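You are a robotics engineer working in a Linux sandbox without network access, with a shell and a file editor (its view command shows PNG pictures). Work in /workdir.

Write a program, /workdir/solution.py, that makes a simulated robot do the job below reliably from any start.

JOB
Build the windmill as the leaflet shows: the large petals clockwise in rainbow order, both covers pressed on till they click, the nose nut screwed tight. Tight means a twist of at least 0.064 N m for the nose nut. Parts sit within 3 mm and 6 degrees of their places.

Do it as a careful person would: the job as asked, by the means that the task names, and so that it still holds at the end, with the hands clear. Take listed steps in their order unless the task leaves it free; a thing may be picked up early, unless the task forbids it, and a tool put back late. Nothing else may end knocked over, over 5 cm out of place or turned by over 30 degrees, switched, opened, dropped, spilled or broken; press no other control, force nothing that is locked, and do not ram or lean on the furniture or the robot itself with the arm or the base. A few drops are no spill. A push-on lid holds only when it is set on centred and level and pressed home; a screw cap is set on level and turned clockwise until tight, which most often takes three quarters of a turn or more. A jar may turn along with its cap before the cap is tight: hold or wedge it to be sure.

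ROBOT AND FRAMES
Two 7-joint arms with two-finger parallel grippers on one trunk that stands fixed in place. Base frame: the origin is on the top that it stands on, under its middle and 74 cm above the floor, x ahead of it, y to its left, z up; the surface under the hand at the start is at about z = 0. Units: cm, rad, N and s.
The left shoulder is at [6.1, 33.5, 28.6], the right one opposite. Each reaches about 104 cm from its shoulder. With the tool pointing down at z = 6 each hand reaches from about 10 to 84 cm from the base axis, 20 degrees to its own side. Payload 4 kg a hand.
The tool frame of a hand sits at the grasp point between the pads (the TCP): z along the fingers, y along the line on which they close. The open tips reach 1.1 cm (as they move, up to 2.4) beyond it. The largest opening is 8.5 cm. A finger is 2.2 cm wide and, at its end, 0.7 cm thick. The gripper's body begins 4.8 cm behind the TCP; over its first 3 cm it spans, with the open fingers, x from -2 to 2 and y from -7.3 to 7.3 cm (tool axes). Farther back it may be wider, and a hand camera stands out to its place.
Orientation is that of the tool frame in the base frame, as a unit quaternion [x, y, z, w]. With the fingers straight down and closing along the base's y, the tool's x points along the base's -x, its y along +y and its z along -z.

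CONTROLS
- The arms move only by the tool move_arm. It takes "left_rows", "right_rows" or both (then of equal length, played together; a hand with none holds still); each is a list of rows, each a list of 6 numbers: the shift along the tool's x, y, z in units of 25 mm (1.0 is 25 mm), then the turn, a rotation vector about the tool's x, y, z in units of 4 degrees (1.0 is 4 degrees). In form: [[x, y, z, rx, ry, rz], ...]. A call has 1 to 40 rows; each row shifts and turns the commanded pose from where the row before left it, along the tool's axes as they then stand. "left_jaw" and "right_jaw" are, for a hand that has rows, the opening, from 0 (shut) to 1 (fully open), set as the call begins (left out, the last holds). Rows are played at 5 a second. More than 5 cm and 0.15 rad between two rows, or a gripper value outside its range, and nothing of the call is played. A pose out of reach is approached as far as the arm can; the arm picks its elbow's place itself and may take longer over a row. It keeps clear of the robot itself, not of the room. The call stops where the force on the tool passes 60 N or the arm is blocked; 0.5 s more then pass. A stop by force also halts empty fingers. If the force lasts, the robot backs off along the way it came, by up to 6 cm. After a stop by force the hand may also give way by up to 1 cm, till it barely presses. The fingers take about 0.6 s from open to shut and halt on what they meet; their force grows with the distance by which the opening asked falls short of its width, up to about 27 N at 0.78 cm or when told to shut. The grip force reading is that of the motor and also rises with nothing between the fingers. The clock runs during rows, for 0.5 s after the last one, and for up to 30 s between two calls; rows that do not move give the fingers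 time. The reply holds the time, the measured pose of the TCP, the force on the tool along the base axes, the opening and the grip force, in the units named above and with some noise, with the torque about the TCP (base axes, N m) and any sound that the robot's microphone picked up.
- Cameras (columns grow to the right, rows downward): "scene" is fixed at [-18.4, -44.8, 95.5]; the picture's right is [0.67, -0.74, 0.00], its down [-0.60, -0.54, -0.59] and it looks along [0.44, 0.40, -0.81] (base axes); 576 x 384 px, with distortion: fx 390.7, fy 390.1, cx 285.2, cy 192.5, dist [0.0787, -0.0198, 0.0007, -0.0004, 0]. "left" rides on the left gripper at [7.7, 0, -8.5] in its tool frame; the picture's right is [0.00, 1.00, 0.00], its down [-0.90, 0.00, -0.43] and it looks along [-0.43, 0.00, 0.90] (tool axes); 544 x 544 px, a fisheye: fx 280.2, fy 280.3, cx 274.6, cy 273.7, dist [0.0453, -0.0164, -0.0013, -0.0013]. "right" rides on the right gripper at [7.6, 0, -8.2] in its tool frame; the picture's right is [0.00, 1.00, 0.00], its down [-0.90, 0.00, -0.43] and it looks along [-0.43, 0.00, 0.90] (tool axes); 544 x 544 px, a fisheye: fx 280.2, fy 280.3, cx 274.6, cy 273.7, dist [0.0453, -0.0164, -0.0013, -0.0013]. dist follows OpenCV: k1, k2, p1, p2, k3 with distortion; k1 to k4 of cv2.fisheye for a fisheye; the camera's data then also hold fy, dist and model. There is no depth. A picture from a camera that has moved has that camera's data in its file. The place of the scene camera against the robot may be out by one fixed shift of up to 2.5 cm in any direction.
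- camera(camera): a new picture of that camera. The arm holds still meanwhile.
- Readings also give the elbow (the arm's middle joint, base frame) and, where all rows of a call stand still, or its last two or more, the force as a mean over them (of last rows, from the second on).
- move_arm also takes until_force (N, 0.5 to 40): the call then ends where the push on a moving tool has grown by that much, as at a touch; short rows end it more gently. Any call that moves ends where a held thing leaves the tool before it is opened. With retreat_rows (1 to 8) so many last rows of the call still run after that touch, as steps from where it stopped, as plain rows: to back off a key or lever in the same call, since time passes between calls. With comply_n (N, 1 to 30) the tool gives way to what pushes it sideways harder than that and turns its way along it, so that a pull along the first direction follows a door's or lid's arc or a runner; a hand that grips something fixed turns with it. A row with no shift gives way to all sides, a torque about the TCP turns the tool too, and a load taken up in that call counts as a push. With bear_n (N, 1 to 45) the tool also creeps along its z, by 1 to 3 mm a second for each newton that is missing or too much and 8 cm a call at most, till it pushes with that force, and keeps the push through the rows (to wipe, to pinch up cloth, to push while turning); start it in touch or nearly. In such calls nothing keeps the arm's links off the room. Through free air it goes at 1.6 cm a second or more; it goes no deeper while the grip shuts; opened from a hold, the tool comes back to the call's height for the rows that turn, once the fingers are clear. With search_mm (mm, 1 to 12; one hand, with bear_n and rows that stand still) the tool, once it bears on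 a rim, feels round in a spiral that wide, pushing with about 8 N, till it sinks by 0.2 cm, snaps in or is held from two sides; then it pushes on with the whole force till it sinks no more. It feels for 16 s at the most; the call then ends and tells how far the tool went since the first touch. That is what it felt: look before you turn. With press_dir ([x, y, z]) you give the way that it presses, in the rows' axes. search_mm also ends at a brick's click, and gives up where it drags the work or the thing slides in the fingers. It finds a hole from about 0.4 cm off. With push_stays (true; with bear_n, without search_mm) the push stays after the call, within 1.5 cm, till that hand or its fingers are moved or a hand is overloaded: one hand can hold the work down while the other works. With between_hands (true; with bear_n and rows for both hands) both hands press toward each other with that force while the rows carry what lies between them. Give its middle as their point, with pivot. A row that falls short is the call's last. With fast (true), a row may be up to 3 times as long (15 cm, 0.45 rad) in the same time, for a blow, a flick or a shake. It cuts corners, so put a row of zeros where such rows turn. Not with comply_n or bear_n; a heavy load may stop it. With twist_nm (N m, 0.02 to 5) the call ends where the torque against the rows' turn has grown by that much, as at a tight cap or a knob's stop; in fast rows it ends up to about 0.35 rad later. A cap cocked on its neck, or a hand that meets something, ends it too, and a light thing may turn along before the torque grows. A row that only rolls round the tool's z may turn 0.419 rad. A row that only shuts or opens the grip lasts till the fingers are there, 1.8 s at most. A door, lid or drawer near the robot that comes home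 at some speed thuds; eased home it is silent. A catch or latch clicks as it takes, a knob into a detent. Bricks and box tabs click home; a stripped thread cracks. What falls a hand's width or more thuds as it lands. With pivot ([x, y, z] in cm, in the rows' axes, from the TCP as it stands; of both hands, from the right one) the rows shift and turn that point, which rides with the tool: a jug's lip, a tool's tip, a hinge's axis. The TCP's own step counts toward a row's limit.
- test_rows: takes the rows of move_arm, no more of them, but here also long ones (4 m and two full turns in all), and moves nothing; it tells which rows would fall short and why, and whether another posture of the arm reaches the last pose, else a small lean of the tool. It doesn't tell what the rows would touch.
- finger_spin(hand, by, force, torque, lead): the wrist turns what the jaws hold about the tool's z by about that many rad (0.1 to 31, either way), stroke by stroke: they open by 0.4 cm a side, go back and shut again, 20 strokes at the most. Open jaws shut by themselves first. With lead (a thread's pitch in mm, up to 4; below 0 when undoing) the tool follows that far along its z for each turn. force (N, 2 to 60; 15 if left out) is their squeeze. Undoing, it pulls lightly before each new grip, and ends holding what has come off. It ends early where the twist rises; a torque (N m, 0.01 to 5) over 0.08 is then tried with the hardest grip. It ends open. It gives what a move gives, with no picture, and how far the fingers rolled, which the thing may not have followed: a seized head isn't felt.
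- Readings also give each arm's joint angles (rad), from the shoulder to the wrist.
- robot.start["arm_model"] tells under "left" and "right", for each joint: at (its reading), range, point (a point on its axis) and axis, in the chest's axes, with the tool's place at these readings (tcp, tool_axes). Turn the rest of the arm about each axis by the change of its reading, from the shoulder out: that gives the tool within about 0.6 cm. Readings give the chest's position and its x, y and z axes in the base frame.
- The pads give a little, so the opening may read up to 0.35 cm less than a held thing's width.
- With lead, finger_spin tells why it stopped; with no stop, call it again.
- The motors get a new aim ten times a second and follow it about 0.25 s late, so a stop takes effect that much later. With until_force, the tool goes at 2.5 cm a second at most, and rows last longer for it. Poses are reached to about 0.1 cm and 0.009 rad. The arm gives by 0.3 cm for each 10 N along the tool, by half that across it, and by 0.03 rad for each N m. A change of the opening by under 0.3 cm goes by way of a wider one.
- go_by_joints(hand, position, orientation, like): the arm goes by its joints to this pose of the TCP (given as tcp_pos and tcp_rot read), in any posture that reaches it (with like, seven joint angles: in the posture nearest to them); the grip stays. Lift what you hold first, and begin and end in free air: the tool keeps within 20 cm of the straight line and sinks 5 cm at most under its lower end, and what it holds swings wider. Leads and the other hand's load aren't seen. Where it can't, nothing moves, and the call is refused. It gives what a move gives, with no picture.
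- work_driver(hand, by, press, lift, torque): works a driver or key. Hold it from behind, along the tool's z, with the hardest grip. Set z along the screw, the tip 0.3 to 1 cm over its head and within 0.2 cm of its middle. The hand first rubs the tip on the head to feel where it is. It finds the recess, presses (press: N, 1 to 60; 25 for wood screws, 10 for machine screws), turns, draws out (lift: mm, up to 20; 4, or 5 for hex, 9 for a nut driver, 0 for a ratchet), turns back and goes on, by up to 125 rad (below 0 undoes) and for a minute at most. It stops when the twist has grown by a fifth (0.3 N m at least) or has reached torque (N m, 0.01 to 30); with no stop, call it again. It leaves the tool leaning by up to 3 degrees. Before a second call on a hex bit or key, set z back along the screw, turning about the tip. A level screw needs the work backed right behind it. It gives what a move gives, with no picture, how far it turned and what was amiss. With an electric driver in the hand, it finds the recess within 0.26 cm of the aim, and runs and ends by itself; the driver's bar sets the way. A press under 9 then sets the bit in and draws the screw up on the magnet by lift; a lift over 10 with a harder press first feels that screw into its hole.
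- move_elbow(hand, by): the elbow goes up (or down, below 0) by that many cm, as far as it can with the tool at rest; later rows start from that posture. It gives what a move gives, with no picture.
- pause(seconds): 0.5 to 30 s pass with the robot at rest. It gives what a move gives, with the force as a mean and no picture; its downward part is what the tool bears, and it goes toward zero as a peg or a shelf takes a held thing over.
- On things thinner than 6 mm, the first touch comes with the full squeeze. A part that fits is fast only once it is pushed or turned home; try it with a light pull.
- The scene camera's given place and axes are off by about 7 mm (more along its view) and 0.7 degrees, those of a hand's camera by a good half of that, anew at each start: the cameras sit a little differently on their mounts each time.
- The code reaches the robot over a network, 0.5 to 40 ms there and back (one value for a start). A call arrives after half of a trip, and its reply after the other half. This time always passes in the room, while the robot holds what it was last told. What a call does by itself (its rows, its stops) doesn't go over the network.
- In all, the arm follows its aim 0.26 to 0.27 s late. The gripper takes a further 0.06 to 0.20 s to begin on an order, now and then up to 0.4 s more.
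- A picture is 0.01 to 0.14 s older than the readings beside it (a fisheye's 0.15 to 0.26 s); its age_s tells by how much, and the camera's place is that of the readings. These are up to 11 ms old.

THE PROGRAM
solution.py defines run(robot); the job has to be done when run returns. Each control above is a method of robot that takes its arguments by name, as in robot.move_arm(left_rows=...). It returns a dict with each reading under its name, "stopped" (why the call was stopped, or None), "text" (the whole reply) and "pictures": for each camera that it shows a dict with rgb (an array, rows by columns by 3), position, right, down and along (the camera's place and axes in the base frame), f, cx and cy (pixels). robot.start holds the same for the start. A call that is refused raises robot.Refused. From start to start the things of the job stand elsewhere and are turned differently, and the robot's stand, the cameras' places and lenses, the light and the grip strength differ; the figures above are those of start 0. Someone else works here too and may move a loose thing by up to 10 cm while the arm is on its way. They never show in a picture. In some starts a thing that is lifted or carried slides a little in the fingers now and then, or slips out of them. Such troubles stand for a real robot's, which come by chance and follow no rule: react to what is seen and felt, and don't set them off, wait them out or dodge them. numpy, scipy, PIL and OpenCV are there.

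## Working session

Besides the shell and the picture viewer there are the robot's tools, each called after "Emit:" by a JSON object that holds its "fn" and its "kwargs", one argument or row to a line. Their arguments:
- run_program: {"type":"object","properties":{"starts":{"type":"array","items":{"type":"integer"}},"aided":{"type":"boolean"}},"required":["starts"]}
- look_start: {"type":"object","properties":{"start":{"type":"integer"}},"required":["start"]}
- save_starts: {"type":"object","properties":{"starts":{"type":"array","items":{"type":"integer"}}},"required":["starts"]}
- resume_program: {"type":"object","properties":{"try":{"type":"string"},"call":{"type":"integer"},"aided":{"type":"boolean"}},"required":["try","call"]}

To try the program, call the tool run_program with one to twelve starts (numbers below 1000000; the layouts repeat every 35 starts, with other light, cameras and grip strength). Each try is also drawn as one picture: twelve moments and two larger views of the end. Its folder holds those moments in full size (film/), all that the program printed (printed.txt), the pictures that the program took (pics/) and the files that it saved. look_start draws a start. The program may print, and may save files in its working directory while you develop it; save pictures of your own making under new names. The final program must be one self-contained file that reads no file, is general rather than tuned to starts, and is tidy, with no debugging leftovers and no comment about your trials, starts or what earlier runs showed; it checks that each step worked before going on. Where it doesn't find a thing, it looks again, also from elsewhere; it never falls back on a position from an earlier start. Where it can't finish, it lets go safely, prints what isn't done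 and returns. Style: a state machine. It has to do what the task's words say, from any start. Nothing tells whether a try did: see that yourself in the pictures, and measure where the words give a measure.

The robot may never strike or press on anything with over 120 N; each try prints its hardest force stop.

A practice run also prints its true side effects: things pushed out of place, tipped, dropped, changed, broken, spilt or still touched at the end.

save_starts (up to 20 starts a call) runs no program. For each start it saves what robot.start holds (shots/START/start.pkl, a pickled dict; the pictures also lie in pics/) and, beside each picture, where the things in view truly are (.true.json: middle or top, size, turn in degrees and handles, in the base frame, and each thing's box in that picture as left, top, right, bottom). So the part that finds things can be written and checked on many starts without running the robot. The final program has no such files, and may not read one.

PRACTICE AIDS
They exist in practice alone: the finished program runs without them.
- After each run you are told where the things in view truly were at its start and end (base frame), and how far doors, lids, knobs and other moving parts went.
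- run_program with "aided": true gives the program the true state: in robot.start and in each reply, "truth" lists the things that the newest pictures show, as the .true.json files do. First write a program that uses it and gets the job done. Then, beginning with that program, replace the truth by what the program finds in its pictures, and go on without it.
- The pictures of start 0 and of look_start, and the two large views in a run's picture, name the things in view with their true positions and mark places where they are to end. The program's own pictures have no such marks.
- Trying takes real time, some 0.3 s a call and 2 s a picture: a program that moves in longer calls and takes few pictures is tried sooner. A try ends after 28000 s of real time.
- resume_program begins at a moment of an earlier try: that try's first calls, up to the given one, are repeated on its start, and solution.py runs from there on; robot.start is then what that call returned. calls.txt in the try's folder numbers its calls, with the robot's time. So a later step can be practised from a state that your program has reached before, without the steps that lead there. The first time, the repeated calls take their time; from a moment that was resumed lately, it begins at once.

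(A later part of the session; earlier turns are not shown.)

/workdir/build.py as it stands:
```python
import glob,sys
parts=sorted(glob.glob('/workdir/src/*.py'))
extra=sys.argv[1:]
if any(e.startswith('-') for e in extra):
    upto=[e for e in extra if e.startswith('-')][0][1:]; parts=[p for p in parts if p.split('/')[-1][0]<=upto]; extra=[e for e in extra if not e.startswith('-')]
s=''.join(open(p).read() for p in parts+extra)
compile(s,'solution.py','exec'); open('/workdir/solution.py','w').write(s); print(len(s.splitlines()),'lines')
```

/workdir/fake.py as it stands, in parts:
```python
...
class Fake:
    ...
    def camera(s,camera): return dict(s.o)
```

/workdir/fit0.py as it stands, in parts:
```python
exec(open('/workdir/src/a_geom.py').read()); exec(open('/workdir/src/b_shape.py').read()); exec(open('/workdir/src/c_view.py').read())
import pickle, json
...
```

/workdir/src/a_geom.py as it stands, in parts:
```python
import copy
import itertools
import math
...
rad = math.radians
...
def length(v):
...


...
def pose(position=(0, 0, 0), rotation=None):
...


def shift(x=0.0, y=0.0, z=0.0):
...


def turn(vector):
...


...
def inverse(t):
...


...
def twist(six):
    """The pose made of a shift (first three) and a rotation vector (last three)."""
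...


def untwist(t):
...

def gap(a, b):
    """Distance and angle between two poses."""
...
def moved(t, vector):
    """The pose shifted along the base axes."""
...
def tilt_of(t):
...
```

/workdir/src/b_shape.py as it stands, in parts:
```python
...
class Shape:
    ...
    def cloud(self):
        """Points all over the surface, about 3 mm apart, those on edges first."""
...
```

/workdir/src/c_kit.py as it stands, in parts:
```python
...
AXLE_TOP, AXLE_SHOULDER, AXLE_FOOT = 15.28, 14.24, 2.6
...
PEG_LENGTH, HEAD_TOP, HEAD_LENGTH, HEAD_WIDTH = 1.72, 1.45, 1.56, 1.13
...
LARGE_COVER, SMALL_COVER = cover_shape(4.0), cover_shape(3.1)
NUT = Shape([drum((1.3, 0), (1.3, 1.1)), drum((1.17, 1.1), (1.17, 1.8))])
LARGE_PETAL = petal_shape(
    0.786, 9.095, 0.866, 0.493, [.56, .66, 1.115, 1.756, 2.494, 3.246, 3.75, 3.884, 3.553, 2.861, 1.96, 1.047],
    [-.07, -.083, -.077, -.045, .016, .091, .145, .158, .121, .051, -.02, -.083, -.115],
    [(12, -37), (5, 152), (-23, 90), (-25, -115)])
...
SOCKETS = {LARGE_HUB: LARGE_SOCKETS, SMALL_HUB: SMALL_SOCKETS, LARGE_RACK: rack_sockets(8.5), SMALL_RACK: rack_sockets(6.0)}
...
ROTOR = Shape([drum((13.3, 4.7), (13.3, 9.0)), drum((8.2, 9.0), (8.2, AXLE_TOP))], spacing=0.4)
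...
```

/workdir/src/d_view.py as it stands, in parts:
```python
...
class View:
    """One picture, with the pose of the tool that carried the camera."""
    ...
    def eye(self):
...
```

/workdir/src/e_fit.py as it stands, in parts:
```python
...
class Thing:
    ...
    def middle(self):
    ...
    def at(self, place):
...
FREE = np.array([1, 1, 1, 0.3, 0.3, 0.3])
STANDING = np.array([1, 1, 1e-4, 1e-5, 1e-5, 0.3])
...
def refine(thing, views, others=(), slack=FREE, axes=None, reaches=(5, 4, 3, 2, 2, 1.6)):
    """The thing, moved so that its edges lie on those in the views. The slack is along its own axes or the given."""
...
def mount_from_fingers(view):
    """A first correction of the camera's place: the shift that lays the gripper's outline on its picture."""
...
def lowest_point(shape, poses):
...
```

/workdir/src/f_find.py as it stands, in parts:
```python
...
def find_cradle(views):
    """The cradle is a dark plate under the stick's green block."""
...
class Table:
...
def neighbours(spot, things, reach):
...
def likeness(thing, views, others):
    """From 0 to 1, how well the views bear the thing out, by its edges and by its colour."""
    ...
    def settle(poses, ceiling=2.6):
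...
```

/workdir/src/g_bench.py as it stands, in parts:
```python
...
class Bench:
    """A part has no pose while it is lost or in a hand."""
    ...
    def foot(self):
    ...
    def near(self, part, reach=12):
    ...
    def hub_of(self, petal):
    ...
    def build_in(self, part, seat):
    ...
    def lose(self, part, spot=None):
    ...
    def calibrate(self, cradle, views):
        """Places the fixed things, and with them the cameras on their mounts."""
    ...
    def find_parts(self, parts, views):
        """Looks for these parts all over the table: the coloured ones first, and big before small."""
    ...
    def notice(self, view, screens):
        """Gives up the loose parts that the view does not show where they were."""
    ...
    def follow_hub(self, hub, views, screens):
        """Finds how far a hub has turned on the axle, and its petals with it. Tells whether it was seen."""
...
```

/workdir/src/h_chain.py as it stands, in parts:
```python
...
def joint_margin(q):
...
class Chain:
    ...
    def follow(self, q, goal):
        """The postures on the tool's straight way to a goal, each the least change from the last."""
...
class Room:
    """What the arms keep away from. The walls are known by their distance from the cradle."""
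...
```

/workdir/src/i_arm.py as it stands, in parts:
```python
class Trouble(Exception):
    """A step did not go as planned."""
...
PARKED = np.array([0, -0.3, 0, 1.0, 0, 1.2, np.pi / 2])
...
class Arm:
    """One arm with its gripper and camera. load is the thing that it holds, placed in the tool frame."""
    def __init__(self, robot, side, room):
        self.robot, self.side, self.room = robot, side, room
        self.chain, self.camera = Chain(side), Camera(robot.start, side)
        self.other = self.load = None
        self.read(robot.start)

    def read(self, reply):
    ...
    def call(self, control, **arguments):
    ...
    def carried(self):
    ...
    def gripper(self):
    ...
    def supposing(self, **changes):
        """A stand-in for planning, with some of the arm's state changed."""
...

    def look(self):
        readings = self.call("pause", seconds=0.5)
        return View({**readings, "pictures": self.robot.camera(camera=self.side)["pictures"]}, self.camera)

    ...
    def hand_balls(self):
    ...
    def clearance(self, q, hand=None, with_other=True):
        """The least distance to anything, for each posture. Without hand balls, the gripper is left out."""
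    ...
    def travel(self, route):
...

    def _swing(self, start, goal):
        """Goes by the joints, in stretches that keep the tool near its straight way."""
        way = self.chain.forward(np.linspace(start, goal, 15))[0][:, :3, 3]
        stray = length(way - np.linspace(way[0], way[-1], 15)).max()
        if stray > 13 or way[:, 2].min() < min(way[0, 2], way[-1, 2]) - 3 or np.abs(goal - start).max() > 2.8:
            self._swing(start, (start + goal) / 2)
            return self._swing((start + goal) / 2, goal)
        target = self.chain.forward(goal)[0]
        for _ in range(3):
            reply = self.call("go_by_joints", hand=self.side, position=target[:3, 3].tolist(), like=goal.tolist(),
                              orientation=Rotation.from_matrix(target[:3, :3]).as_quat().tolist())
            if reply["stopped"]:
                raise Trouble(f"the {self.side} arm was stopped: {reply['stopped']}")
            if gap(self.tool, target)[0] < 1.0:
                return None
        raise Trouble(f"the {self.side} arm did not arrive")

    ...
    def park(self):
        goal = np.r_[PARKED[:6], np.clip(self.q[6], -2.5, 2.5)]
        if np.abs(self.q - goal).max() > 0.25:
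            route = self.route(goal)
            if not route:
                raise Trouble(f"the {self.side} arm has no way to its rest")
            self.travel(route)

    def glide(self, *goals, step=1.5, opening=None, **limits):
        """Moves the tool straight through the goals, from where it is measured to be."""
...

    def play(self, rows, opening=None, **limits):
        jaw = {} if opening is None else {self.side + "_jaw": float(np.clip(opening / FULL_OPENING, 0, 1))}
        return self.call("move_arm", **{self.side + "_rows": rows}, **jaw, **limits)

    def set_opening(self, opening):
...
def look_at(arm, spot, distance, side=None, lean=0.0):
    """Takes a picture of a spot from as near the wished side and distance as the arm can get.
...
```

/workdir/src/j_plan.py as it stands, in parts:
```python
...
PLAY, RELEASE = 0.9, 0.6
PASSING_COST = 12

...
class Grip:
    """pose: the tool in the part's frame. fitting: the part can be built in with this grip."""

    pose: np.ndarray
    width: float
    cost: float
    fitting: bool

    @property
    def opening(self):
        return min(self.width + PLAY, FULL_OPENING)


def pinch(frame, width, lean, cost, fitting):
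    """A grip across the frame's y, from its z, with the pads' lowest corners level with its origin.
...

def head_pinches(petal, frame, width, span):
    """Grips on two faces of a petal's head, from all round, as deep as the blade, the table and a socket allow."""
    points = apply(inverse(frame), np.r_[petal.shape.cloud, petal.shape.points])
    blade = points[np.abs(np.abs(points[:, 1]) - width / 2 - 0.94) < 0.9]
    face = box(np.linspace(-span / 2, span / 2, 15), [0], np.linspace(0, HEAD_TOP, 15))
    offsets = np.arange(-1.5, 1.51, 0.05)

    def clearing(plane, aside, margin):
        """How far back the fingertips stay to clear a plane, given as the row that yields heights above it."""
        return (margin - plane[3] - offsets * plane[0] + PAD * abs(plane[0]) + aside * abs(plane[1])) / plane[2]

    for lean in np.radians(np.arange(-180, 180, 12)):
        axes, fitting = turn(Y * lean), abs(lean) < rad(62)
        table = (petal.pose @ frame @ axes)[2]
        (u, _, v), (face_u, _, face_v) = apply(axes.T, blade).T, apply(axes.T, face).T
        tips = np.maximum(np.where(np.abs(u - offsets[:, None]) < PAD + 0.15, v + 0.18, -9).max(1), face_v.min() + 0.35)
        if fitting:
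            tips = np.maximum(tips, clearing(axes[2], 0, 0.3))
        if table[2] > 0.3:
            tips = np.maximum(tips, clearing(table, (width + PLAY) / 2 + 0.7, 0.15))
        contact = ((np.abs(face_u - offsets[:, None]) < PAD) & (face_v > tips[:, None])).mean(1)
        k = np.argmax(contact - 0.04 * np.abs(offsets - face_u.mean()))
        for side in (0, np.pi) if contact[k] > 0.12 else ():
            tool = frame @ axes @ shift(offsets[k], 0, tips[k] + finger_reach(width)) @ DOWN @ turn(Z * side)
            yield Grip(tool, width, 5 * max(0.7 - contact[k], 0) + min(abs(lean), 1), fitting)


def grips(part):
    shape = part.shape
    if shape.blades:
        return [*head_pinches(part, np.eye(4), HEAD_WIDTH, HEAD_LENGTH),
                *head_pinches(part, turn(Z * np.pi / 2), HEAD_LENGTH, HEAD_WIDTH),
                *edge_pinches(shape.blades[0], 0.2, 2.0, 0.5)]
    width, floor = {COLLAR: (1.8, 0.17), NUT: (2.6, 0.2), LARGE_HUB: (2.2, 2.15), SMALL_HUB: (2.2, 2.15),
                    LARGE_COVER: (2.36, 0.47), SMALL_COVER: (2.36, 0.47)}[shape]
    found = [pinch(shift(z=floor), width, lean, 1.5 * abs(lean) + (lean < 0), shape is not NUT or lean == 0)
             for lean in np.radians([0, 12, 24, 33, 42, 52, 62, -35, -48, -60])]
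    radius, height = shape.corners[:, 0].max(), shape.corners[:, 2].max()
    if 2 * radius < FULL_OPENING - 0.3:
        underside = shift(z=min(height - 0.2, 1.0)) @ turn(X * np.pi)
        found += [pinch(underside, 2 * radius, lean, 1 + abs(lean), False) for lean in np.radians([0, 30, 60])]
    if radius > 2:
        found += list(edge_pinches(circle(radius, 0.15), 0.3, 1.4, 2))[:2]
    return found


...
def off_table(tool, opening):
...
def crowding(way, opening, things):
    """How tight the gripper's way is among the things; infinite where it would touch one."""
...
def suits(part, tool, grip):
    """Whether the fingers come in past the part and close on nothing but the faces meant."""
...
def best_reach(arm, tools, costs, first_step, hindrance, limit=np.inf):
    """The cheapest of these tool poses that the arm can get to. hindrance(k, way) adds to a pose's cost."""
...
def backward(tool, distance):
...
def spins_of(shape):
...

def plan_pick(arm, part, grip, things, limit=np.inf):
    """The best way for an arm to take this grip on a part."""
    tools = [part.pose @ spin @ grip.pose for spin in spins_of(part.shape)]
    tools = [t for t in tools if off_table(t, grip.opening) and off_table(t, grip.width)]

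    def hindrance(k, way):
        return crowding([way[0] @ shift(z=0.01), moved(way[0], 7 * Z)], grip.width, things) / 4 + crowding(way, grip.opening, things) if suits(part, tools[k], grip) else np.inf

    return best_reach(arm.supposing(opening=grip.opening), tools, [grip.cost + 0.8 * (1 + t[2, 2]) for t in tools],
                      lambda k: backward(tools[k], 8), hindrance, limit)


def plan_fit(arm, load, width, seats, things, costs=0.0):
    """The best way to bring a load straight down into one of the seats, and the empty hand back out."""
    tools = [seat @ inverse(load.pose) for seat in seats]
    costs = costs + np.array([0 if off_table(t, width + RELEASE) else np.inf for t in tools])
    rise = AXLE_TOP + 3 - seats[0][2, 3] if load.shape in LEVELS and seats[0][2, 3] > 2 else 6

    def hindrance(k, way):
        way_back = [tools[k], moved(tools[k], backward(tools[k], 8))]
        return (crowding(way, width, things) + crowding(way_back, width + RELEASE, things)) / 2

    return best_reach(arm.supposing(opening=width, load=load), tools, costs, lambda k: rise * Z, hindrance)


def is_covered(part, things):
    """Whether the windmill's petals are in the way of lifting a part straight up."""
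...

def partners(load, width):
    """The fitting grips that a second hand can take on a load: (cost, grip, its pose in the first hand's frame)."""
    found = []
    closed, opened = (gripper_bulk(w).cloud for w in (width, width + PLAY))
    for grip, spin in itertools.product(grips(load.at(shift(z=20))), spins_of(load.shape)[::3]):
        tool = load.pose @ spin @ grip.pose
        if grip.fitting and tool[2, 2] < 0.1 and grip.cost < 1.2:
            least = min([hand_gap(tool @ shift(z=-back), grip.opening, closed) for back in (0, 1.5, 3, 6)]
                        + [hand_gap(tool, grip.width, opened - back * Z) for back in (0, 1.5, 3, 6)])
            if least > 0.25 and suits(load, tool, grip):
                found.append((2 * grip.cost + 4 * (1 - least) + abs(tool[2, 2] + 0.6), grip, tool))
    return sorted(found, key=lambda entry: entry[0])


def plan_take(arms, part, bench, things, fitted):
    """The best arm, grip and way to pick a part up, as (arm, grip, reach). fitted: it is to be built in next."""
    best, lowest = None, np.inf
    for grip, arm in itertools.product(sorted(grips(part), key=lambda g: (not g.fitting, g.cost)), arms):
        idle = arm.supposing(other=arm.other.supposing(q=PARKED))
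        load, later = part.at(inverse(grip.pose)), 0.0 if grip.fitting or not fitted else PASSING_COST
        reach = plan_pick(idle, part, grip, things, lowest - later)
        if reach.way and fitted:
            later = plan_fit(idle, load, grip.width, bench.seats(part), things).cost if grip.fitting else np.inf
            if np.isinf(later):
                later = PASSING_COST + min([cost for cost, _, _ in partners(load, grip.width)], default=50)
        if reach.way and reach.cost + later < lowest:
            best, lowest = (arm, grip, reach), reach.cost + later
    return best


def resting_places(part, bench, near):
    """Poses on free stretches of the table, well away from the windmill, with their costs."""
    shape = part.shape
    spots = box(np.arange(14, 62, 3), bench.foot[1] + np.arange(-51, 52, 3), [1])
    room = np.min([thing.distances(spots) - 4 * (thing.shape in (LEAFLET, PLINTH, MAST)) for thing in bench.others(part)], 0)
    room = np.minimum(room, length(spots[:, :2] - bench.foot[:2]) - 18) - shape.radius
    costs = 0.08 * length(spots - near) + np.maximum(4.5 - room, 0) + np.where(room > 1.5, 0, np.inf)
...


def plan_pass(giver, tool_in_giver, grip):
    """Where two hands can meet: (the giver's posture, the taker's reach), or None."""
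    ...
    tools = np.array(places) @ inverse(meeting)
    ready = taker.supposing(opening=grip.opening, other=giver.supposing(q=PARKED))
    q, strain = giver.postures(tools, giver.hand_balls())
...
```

```bash
cd /workdir && python3 - <<'E'
p='src/j_plan.py'; s=open(p).read()
s=s.replace('''def head_pinches(petal, frame, width, span):
    """Grips on two faces of a petal's head, from all round, as deep as the blade, the table and a socket allow."""''','''def face_pinches(petal, frame, width, span, height):
    """Grips on two faces of a petal's head or peg, from all round, as deep as the blade, table and socket allow."""''')
s=s.replace("np.linspace(0, HEAD_TOP, 15))","np.linspace(0, height, 15))").replace("abs(lean) < rad(62)\n","height > 0 and abs(lean) < rad(62)\n")
s=s.replace('''        return [*head_pinches(part, np.eye(4), HEAD_WIDTH, HEAD_LENGTH),
                *head_pinches(part, turn(Z * np.pi / 2), HEAD_LENGTH, HEAD_WIDTH),
''','''        return [*face_pinches(part, np.eye(4), HEAD_WIDTH, HEAD_LENGTH, HEAD_TOP),
                *face_pinches(part, turn(Z * np.pi / 2), HEAD_LENGTH, HEAD_WIDTH, HEAD_TOP),
                *face_pinches(part, turn(Z * np.pi / 2), 1.2, 0.78, -1.55),
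''')
s=s.replace("PASSING_COST = 12","PASSING_COST, RESTING_COST = 12, 18")
a=s.index("def plan_pick("); b=s.index("def plan_fit(")
s=s[:a]+'''def plan_pick(arm, part, grip, things, limit):
    """The best way for an arm to take this grip on a part."""
    tools = [part.pose @ spin @ grip.pose for spin in spins_of(part.shape)]
    tools = [t for t in tools if off_table(t, grip.opening) and off_table(t, grip.width)]

    def hindrance(k, way):
        if not suits(part, tools[k], grip):
            return np.inf
        return crowding(way, grip.opening, things) + crowding([way[0], moved(way[0], 7 * Z)], grip.width, things) / 4

    return best_reach(arm.supposing(opening=grip.opening), tools, [grip.cost + 0.8 * (1 + t[2, 2]) for t in tools],
                      lambda k: backward(tools[k], 8), hindrance, limit)


'''+s[b:]
s=s.replace("def plan_fit(arm, load, width, seats, things, costs=0.0):","def plan_fit(arm, seats, things, costs=0.0, limit=np.inf):").replace('''    tools = [seat @ inverse(load.pose) for seat in seats]
''','''    load, width = arm.load, arm.grip.width
    tools = [seat @ inverse(load.pose) for seat in seats]
''').replace("best_reach(arm.supposing(opening=width, load=load), tools, costs, lambda k: rise * Z, hindrance)","best_reach(arm, tools, costs, lambda k: rise * Z, hindrance, limit)")
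s=s.replace('''def partners(load, width):
    """The fitting grips that a second hand can take on a load: (cost, grip, its pose in the first hand's frame)."""
    found = []
''','''def partners(arm):
    """The fitting grips that a second hand can take on a load: (cost, grip, its pose in the first hand's frame)."""
    load, width, found = arm.load, arm.grip.width, []
''')
s=s.replace("if grip.fitting and tool[2, 2] < 0.1 and grip.cost < 1.2:","if grip.fitting and tool[2, 2] < 0.1 and grip.cost < 0.9:")
a=s.index("def plan_take("); b=s.index("def resting_places")
s=s[:a]+'''def plan_take(arms, part, things, onward):
    """The best way to pick a part up, as (cost, arm, grip, reach). onward(arm, limit) is the cost of what follows."""
    best = (np.inf, None, None, None)
    for grip, arm in itertools.product(sorted(grips(part), key=lambda g: (not g.fitting, g.cost)), arms):
        idle = arm.supposing(other=arm.other.supposing(q=PARKED))
        reach = plan_pick(idle, part, grip, things, best[0])
        if reach.way:
            loaded = idle.supposing(load=part.at(inverse(grip.pose)), grip=grip, opening=grip.width)
            cost = reach.cost + onward(loaded, best[0] - reach.cost)
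            if cost < best[0]:
                best = (cost, arm, grip, reach)
    return best


'''+s[b:]
open(p,'w').write(s)
p='src/i_arm.py'; s=open(p).read()
s=s.replace("self.other = self.load = None","self.other = self.load = self.grip = None")
open(p,'w').write(s)
E
cat > src/k_job.py <<'E'


# ----------------------------------------------------------------------------------------------
# The job, as a state machine
# ----------------------------------------------------------------------------------------------

HELD = np.array([0.06, 0.02, 0.06, 0.006, 0.015, 0.006])
SLIPPED = np.array([0.6, 0.05, 0.6, 0.03, 0.3, 0.03])
TRIES = 8


class State(enum.Enum):
    SURVEY, CHOOSE, SEARCH, PICK, DECIDE, PASS, REST, FIT, RECOVER, FINISH = range(10)


class Job:
    def __init__(self, robot):
        self.robot, self.bench, self.room = robot, Bench(), Room()
        self.arms = left, right = Arm(robot, "left", self.room), Arm(robot, "right", self.room)
        left.other, right.other = right, left
        self.part = self.arm = self.reach = None
        self.clearing = False
        self.clear_of_rotor = set()
        self.troubles = collections.Counter()

    def run(self, state=State.SURVEY):
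        while state:
            try:
                state = getattr(self, state.name.lower())()
            except Trouble as trouble:
                print(f"{self.part.name if self.part else 'start'}: {trouble}")
                self.troubles[self.part] += 1
                state = State.RECOVER if self.troubles[self.part] < TRIES else State.FINISH

    # Looking

    def screens(self, arm):
        """What may hide things from an arm's camera, besides its own gripper."""
        return [arm.other.gripper] + [a.carried for a in self.arms if a.load]

    def look(self, arm):
        view = arm.look()
        self.bench.notice(view, self.screens(arm))
        return view

    def look_round(self):
        """Pictures of the whole table, and of the axle from near by."""
        views = []
        for arm in self.arms:
            arm.other.park()
            s = arm.chain.sign
            for spot, distance, side, lean in (((10, 36 * s, 0), 40, 120, -10), ((-12, 34 * s, 0), 38, 60, -10),
                                               ((-10, 4 * s, 0), 38, 30, -10), ((0, 0, 9), 20, 70, 20),
                                               ((0, 0, 9), 20, -70, 20)):
                views.append(look_at(arm, self.room.axle + spot, distance, rad(side * s), rad(lean)))
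        return [view for view in views if view]

    def survey(self):
        views = [View(self.robot.start, arm.camera) for arm in self.arms]
        for view in views:
            mount_from_fingers(view)
        cradle = find_cradle(views)
        if not cradle:
            raise Trouble("the cradle is not in sight")
        self.room.axle = cradle.pose[:3, 3]
        views += self.look_round()
        self.bench.calibrate(cradle, views)
        self.room.axle, self.room.leaflet = self.bench.foot, self.bench.leaflet.pose
        self.bench.find_parts(self.bench.parts, views)
        return State.CHOOSE

    def nearest_arm(self, spot):
        return min(self.arms, key=lambda arm: abs(length(spot - arm.chain.shoulder) - 45))

    def search(self):
        """Looks for the parts that are missing: round the place where one was last seen, else all over."""
        bench = self.bench
        lost = [p for p in bench.parts if p.pose is None]
        spot = bench.last_seen.pop(lost[0], None)
        if spot is None:
            views = self.look_round()
        else:
            arm = self.nearest_arm(spot)
            arm.other.park()
            views = [look_at(arm, spot * [1, 1, 0], 30, rad(side), rad(10)) for side in (70, -70)]
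            views = [view for view in views if view]
        for view in views:
            bench.notice(view, [])
        lost = [p for p in bench.parts if p.pose is None]
        bench.find_parts(lost, views)
        self.clear_of_rotor -= set(lost)
        if spot is None and lost[0].pose is None:
            raise Trouble(f"the {lost[0].name} is not in sight")
        return State.CHOOSE

    def measure_hold(self, arm, views):
        """Finds how the load sits in the fingers."""
        if arm.opening < 0.6 * arm.grip.width - 0.15:
            self.let_fall(arm)
        others = neighbours(arm.carried.middle, self.bench.others(), 20) + [arm.other.gripper]
        pads = arm.tool @ shift(z=1.6)
        fits = [refine(arm.carried, views, others, HELD, pads), refine(arm.carried, views, others, SLIPPED, pads)]
        marks = [likeness(fit, views, others) for fit in fits]
        note("hold", np.round(marks, 2), *[untwist(inverse(pads) @ f.pose @ inverse(arm.carried.pose) @ pads).round(3) for f in fits])
        best = fits[int(marks[1] > marks[0] + 0.04)]
        if max(marks) < 0.25:
            self.let_fall(arm)
        arm.load = best.at(inverse(arm.tool) @ best.pose)

    def let_fall(self, arm):
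        self.bench.lose(self.part, arm.carried.middle)
        arm.load = None
        raise Trouble("it is no longer in the fingers")

    # Planning

    def rotor(self):
        return Thing("rotor", ROTOR, None, self.bench.axle.pose)

    def cost_of_fitting(self, arm, limit):
        """What it takes to get a load built in: straight away, by way of the other hand, or of the table."""
        things = self.bench.others(self.part)
        cost = plan_fit(arm, self.bench.seats(self.part), things, limit=limit).cost if arm.grip.fitting else limit
        if cost > PASSING_COST and limit > PASSING_COST:
            cost = min([cost] + [PASSING_COST + entry[0] for entry in partners(arm)])
        if cost > RESTING_COST:
            cost = min(cost, RESTING_COST + self.cost_of_resting(arm, cost - RESTING_COST))
        return cost

    def cost_of_resting(self, arm, limit):
        seats, costs = resting_places(self.part, self.bench, self.part.middle)
        return plan_fit(arm, seats, self.bench.others(self.part), costs, limit).cost

    def in_the_way(self, part):
        """Whether the part could not be picked up any more once the large petals are on."""
        things = self.bench.others(part) + [self.rotor()]
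        return length(part.middle[:2] - self.bench.foot[:2]) < 30 and (
            is_covered(part, things) or plan_take(self.arms, part, things, lambda arm, _: 0)[0] > 3 + plan_take(
                self.arms, part, things[:-1], lambda arm, _: 0)[0])

    def choose(self):
        bench = self.bench
        waiting = [p for p in bench.parts if p not in bench.built]
        if not waiting:
            return State.FINISH
        self.part, self.clearing = waiting[0], False
        if any(p.pose is None for p in waiting):
            return State.SEARCH
        if self.part.shape is LARGE_PETAL:
            for part in waiting[1:]:
                if part not in self.clear_of_rotor and self.in_the_way(part):
                    self.part, self.clearing = part, True
                    break
                self.clear_of_rotor.add(part)
        onward = self.cost_of_resting if self.clearing else self.cost_of_fitting
        cost, self.arm, grip, self.reach = plan_take(self.arms, self.part, bench.others(self.part), onward)
        if not self.arm:
            bench.lose(self.part)
            raise Trouble("there is no way to pick it up")
        self.arm.grip = grip
        note("CHOOSE", self.part.name, "clearing" * self.clearing, self.arm.side, "cost %.1f" % cost, "w", grip.width, "dir", (-grip.pose[:3, 2]).round(2))
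        return State.PICK

    # Handling

    def pick(self):
        arm, part, grip, way = self.arm, self.part, self.arm.grip, self.reach.way
        held = inverse(way[0]) @ part.pose
        arm.other.park()
        if abs(arm.opening - grip.opening) > 0.2:
            arm.set_opening(grip.opening)
        arm.go(self.reach.q)
        views = [self.look(arm)]
        if part.pose is not None:
            arm.glide(*way[-2:0:-1], way[0] @ shift(z=-3), until_force=10)
            views.append(self.look(arm))
        if part.pose is not None:
            others = self.bench.near(part)
            upright = not part.shape.blades and tilt_of(part.pose) < 0.02 and part.pose[2, 3] < 0.05
            seen = refine(part, views, others, STANDING if upright else FREE)
            note("pick", "%.2f" % likeness(seen, views, others), untwist(inverse(part.pose) @ seen.pose).round(3))
            if likeness(seen, views, others) < LIKELY or gap(seen.pose, part.pose)[0] > 0.6:
                self.bench.lose(part)
            else:
                part.pose = seen.pose if part.shape.blades or not upright else moved(part.pose, (seen.pose - part.pose)[:3, 3])
        if any(p.pose is None for p in self.bench.parts):
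            raise Trouble("something is no longer where it was")
        target = part.pose @ inverse(held)
        arm.glide(target @ shift(z=-1.6))
        arm.settle(target, until_force=6)
        note("at", untwist(inverse(target) @ arm.tool).round(3))
        if gap(arm.tool, target)[0] > 0.25:
            self.bench.lose(part)
            raise Trouble("the fingers met something on their way in")
        self.take(arm, part, part.pose, held)
        arm.rise(5)
        return State.DECIDE

    def take(self, arm, part, place, held):
        """Shuts the fingers on a part, which they centre and square between them."""
        error = untwist(inverse(arm.tool) @ place @ inverse(held)) * [1, 0, 1, 0, 1, 0]
        arm.set_opening(0)
        note("shut", arm.opening, "of", arm.grip.width, arm.force)
        if not -0.45 < arm.opening - arm.grip.width < 0.3:
            arm.set_opening(arm.grip.opening)
            if part.pose is not None:
                self.bench.lose(part)
            raise Trouble("the fingers did not close on it as they should")
        arm.load, part.pose = part.at(twist(error) @ held), None

    def decide(self):
        """With the part in hand: on to its seat, to the other hand, or back onto the table."""
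        arm, bench = self.arm, self.bench
        self.measure_hold(arm, [self.look(arm)])
        if self.clearing:
            return State.REST
        if arm.grip.fitting:
            self.reach = plan_fit(arm.alone, bench.seats(self.part), bench.others(), limit=PASSING_COST + 3)
            if self.reach.way:
                return State.FIT
        return State.PASS if partners(arm) else State.REST

    def pass_(self):
        giver, taker, part = self.arm, self.arm.other, self.part
        for _, grip, relative in partners(giver)[:4]:
            meeting = plan_pass(giver, relative, grip)
            if meeting:
                break
        else:
            return State.REST
        posture, reach = meeting
        held = inverse(relative) @ giver.load.pose
        taker.grip = grip
        giver.go(posture)
        taker.set_opening(grip.opening)
        taker.go(reach.q)
        taker.glide(*reach.way[-2:0:-1], giver.carried.pose @ inverse(held) @ shift(z=-4), until_force=10)
        self.measure_hold(giver, [giver.look(), taker.look()])
        target = giver.carried.pose @ inverse(held)
        taker.glide(target @ shift(z=-2))
        taker.settle(target, until_force=6)
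        note("at", untwist(inverse(target) @ taker.tool).round(3))
        if gap(taker.tool, target)[0] > 0.25:
            raise Trouble("the second hand did not get to it")
        self.take(taker, part, giver.carried.pose, held)
        self.arm = taker
        self.release(giver, PLAY, 11)
        giver.park()
        return State.DECIDE

    def release(self, arm, by=RELEASE, back=8):
        arm.set_opening(arm.grip.width + by)
        arm.load = None
        arm.glide(arm.tool @ shift(z=-back))

    def rest(self):
        """Lays the part on a free stretch of the table, so that it is easy to pick up again."""
        arm, part, bench = self.arm, self.part, self.bench
        seats, costs = resting_places(part, bench, arm.carried.middle)
        for _ in range(8):
            reach = plan_fit(arm.alone, seats, bench.others(), costs)
            if not reach.way:
                raise Trouble("there is no place to lay it down")
            onward = lambda a, _: 0 if a.grip.width == (HEAD_WIDTH if part.shape is LARGE_PETAL else 0.2) or not part.shape.blades else np.inf
            if plan_take(self.arms, part.at(seats[reach.choice]), bench.others() + [self.rotor()], onward)[0] < 3:
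                break
            costs[reach.choice] += 10
        arm.other.park()
        arm.go(reach.q)
        self.measure_hold(arm, [self.look(arm)])
        target = seats[reach.choice] @ inverse(arm.load.pose)
        arm.glide(moved(target, 0.8 * Z))
        arm.glide(moved(target, -0.15 * Z), step=0.2, until_force=2.5)
        place = arm.carried.pose
        note("rest", untwist(inverse(seats[reach.choice]) @ place).round(3), arm.force)
        self.release(arm)
        part.pose = moved(place, -lowest_point(part.shape, place) * Z)
        self.clear_of_rotor.add(part)
        view = self.look(arm)
        arm.rise()
        return State.CHOOSE

    def fit(self):
        arm, part, bench, reach = self.arm, self.part, self.bench, self.reach
        hub = bench.hub_of(part) if part.shape in HUBS else None
        entry = PEG_LENGTH if hub else AXLE_TOP - LEVELS[part.shape]

        def tool_at(height):
            return moved(bench.seats(part)[reach.choice] @ inverse(arm.load.pose), height * Z)

        arm.other.park()
        arm.go(reach.q)
        arm.glide(*[t for t in reach.way[-2:0:-1] if t[2, 3] > tool_at(entry + 2)[2, 3]], tool_at(entry + 1.0), until_force=8)
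        view = self.look(arm)
        self.measure_hold(arm, [view])
        if hub:
            before = hub.pose
            seen = bench.follow_hub(hub, [view], self.screens(arm))
            note("hub", None if seen is None else untwist(inverse(before) @ seen).round(3))
        arm.settle(tool_at(entry + 0.3))
        seat = bench.seats(part)[reach.choice]
        for height in ([entry - 1.6] if entry > 2.5 else []) + [-0.1]:
            reply = arm.glide(tool_at(height), step=0.25 if height > entry - 2 else 0.5, until_force=5)
            note("down", reply["stopped"], untwist(inverse(seat) @ arm.carried.pose).round(3), arm.force)
            if reply["stopped"]:
                break
        if part.shape in (LARGE_COVER, SMALL_COVER):
            reply = arm.glide(tool_at(-1.2), step=0.1, until_force=30)
            note("press", reply["stopped"], untwist(inverse(seat) @ arm.carried.pose).round(3), arm.force, extra(reply))
            arm.glide(tool_at((arm.carried.pose - seat)[2, 3] + 0.03 * arm.force[2]))
        if part.shape is NUT:
            for _ in range(2):
                reply = arm.call("finger_spin", hand=arm.side, by=12, force=20, torque=0.08, lead=0.8)
                note("spin", reply["stopped"], untwist(inverse(seat) @ arm.carried.pose).round(3), arm.force, extra(reply))
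        elif (arm.carried.pose - seat)[2, 3] > 0.25:
            arm.look()
            raise Trouble("it did not go down into its seat")
        self.release(arm)
        bench.build_in(part, seat)
        self.room.rotor_top = max(p.cloud[:, 2].max() for p in bench.built) if len(bench.built) > 2 else 0
        view = self.look(arm)
        if part.shape in SOCKETS or hub:
            bench.follow_hub(hub or part, [view], [])
        seen = refine(part, [view], bench.near(part), FREE / 3)
        note("seated", "%.2f" % likeness(seen, [view], bench.near(part)), untwist(inverse(part.pose) @ seen.pose).round(3))
        arm.rise()
        return State.CHOOSE

    def recover(self):
        for arm in self.arms:
            if arm.load:
                arm.rise(3)
            else:
                arm.glide(arm.tool @ shift(z=-5)) if arm.clearance(arm.q, arm.hand_balls()) < 0 else None
                arm.rise()
        return State.DECIDE if self.arm and self.arm.load else State.CHOOSE

    def finish(self):
        for arm in self.arms:
            arm.park()
        print("not done:", [p.name for p in self.bench.parts if p not in self.bench.built])


def run(robot):
    Job(robot).run()
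E
python3 - <<'E'
p='/workdir/src/k_job.py'; s=open(p).read()
s=s.replace("PASS, REST","HAND_OVER, REST").replace("State.PASS","State.HAND_OVER").replace("def pass_(self)","def hand_over(self)")
open(p,'w').write(s)
p='/workdir/src/a_geom.py'; s=open(p).read()
s=s.replace("import copy\n","import collections\nimport copy\nimport enum\n",1)
open(p,'w').write(s)
p='/workdir/src/j_plan.py'; s=open(p).read()
s=s.replace("idle = arm.supposing(other=arm.other.supposing(q=PARKED))","idle = arm.alone").replace("ready = taker.supposing(opening=grip.opening, other=giver.supposing(q=PARKED))","ready = taker.alone.supposing(opening=grip.opening)")
open(p,'w').write(s)
p='/workdir/src/i_arm.py'; s=open(p).read()
s=s.replace('''    def look(self):''','''    @property
    def alone(self):
        """A stand-in that plans as if the other arm were parked."""
        return self.supposing(other=self.other.supposing(q=PARKED, load=None))

    def look(self):''')
s=s.replace('''    def _swing(self''','''    def go(self, goal):
        route = self.route(goal)
        if not route:
            raise Trouble(f"the {self.side} arm has no free way")
        self.travel(route)

    def _swing(self''')
s=s.replace('''            route = self.route(goal)
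            if not route:
                raise Trouble(f"the {self.side} arm has no way to its rest")
            self.travel(route)
''','''            self.go(goal)
''')
s=s.replace('''    def play(self''','''    def settle(self, goal, **limits):
        """Glides to a pose slowly, and makes up for what it fell short."""
        for _ in range(2):
            reply = self.glide(goal, step=0.4, **limits)
            distance, angle = gap(self.tool, goal)
            if reply["stopped"] or distance < 0.03 and angle < 0.005:
                break

    def rise(self, least=0.0):
        """Goes straight up until the hand is in free air."""
        hand, trail, height = self.hand_balls(), [self.q], 0.0
        while height < least or self.clearance(trail[-1], hand) < 0.5 and height < 20:
            further = self.chain.follow(trail[-1], moved(self.tool, (height + 1) * Z))
            if joint_margin(further[-1]) < 0.03 or self.clearance(further[-1]) < min(self.clearance(self.q), 0) - 0.5:
                break
            trail, height = further, height + 1
        if height:
            self.glide(moved(self.tool, min(height, 2) * Z), moved(self.tool, height * Z))

    def play(self''')
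open(p,'w').write(s)
E
cat > harness.py <<'E'


# ---- development harness ----
import pickle,time,os,re,traceback
RESUME=None
_log=open('notes.txt','w'); _calls=[]
def note(*a): print('[%d %.0f]'%(len(_calls)+_base,_calls[-1][2].get('t',0) if _calls else 0),*[re.sub(r'\s+',' ',str(x)) for x in a],file=_log,flush=True)
def extra(r): return [l for l in r['text'].split('\n') if not re.match(r'(t:|left_|right_|chest)',l)]
_base=0
np.set_printoptions(precision=3,suppress=True,linewidth=190)
SHAPES={k:v for k,v in globals().items() if isinstance(v,Shape)}
def snapshot(job):
    b=job.bench; ix=b.parts.index; nm={id(v):k for k,v in SHAPES.items()}
    return dict(fx=[(t.name,nm[id(t.shape)],t.colour,t.pose) for t in b.fixtures],parts=[p.pose for p in b.parts],built=[ix(p) for p in b.built],
      sockets={ix(p):k for p,k in b.sockets.items()},last={ix(p):k for p,k in b.last_seen.items()},clear=[ix(p) for p in job.clear_of_rotor],top=job.room.rotor_top,
      part=ix(job.part) if job.part else None,arm=job.arms.index(job.arm) if job.arm else None,clearing=job.clearing,
      arms=[(a.camera.mount,a.load.pose if a.load else None,dict(vars(a.grip)) if a.grip else None) for a in job.arms])
def restore(job,d):
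    b=job.bench
    b.fixtures=[Thing(n,SHAPES[s],c,p) for n,s,c,p in d['fx']]; b.axle,b.leaflet=b.fixtures[1:3]
    for p,q in zip(b.parts,d['parts']): p.pose=q
    b.built=[b.parts[i] for i in d['built']]; b.sockets={b.parts[i]:k for i,k in d['sockets'].items()}; b.last_seen={b.parts[i]:k for i,k in d['last'].items()}
    job.clear_of_rotor={b.parts[i] for i in d['clear']}; job.room.rotor_top=d['top']; job.room.axle=b.foot; job.room.leaflet=b.leaflet.pose
    job.part=None if d['part'] is None else b.parts[d['part']]; job.arm=None if d['arm'] is None else job.arms[d['arm']]; job.clearing=d['clearing']
    for a,(m,l,g) in zip(job.arms,d['arms']):
        a.camera.mount=m; a.load=None if l is None else job.part.at(l); a.grip=g and Grip(**g)
def run(robot):
    global _base
    snaps={}
    class R:
        Refused=robot.Refused; start=robot.start
        def __getattr__(s,k):
            def f(**a):
                o=getattr(robot,k)(**a)
                _calls.append((k,a,{n:v for n,v in o.items() if n!='pictures'}))
                if o['stopped'] and not a.get('until_force') or extra(o) and k in('move_arm','pause','go_by_joints') and not a.get('until_force'): note('!',k,o['stopped'],extra(o))
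                return o
            return f
    state=State.SURVEY
    if RESUME:
        old=pickle.load(open(f'/workdir/runs/{RESUME[0]}/log.pkl','rb')); R.start=old['start']; _base=RESUME[1]
        job=Job(R()); name,d=old['snaps'][RESUME[1]]; restore(job,d); state=State[name]
        for a in job.arms: a.read(robot.start)
    else: job=Job(R())
    def watch(name):
        inner=getattr(job,name.lower())
        def outer():
            if name in('CHOOSE','DECIDE') and job.bench.fixtures: snaps[len(_calls)+_base]=(name,snapshot(job))
            if name not in('CHOOSE','PICK'): note(name)
            if STOP(job,name): note('stop'); return None
            try: return inner()
            except Trouble as t: note('TROUBLE',t); raise
        setattr(job,name.lower(),outer)
    for st in State: watch(st.name)
    def see(inner):
        def outer(arm):
            v=inner(arm)
            if job.bench.fixtures: snaps[len(_calls)+_base]=('LOOK',snapshot(job))
            return v
        return outer
    Arm.look=see(Arm.look)
    t0=time.time()
    try: job.run(state)
    except Exception: note(traceback.format_exc()); print(traceback.format_exc()[-600:])
    finally:
        note('real %.0f cpu %.0f'%(time.time()-t0,time.process_time()))
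        pickle.dump(dict(start=R.start,calls=_calls,base=_base,snaps=snaps),open('log.pkl','wb'))
def STOP(job,name): return sum(job.troubles.values())>=2
E
python3 build.py harness.py
```

```text
2103 lines
```

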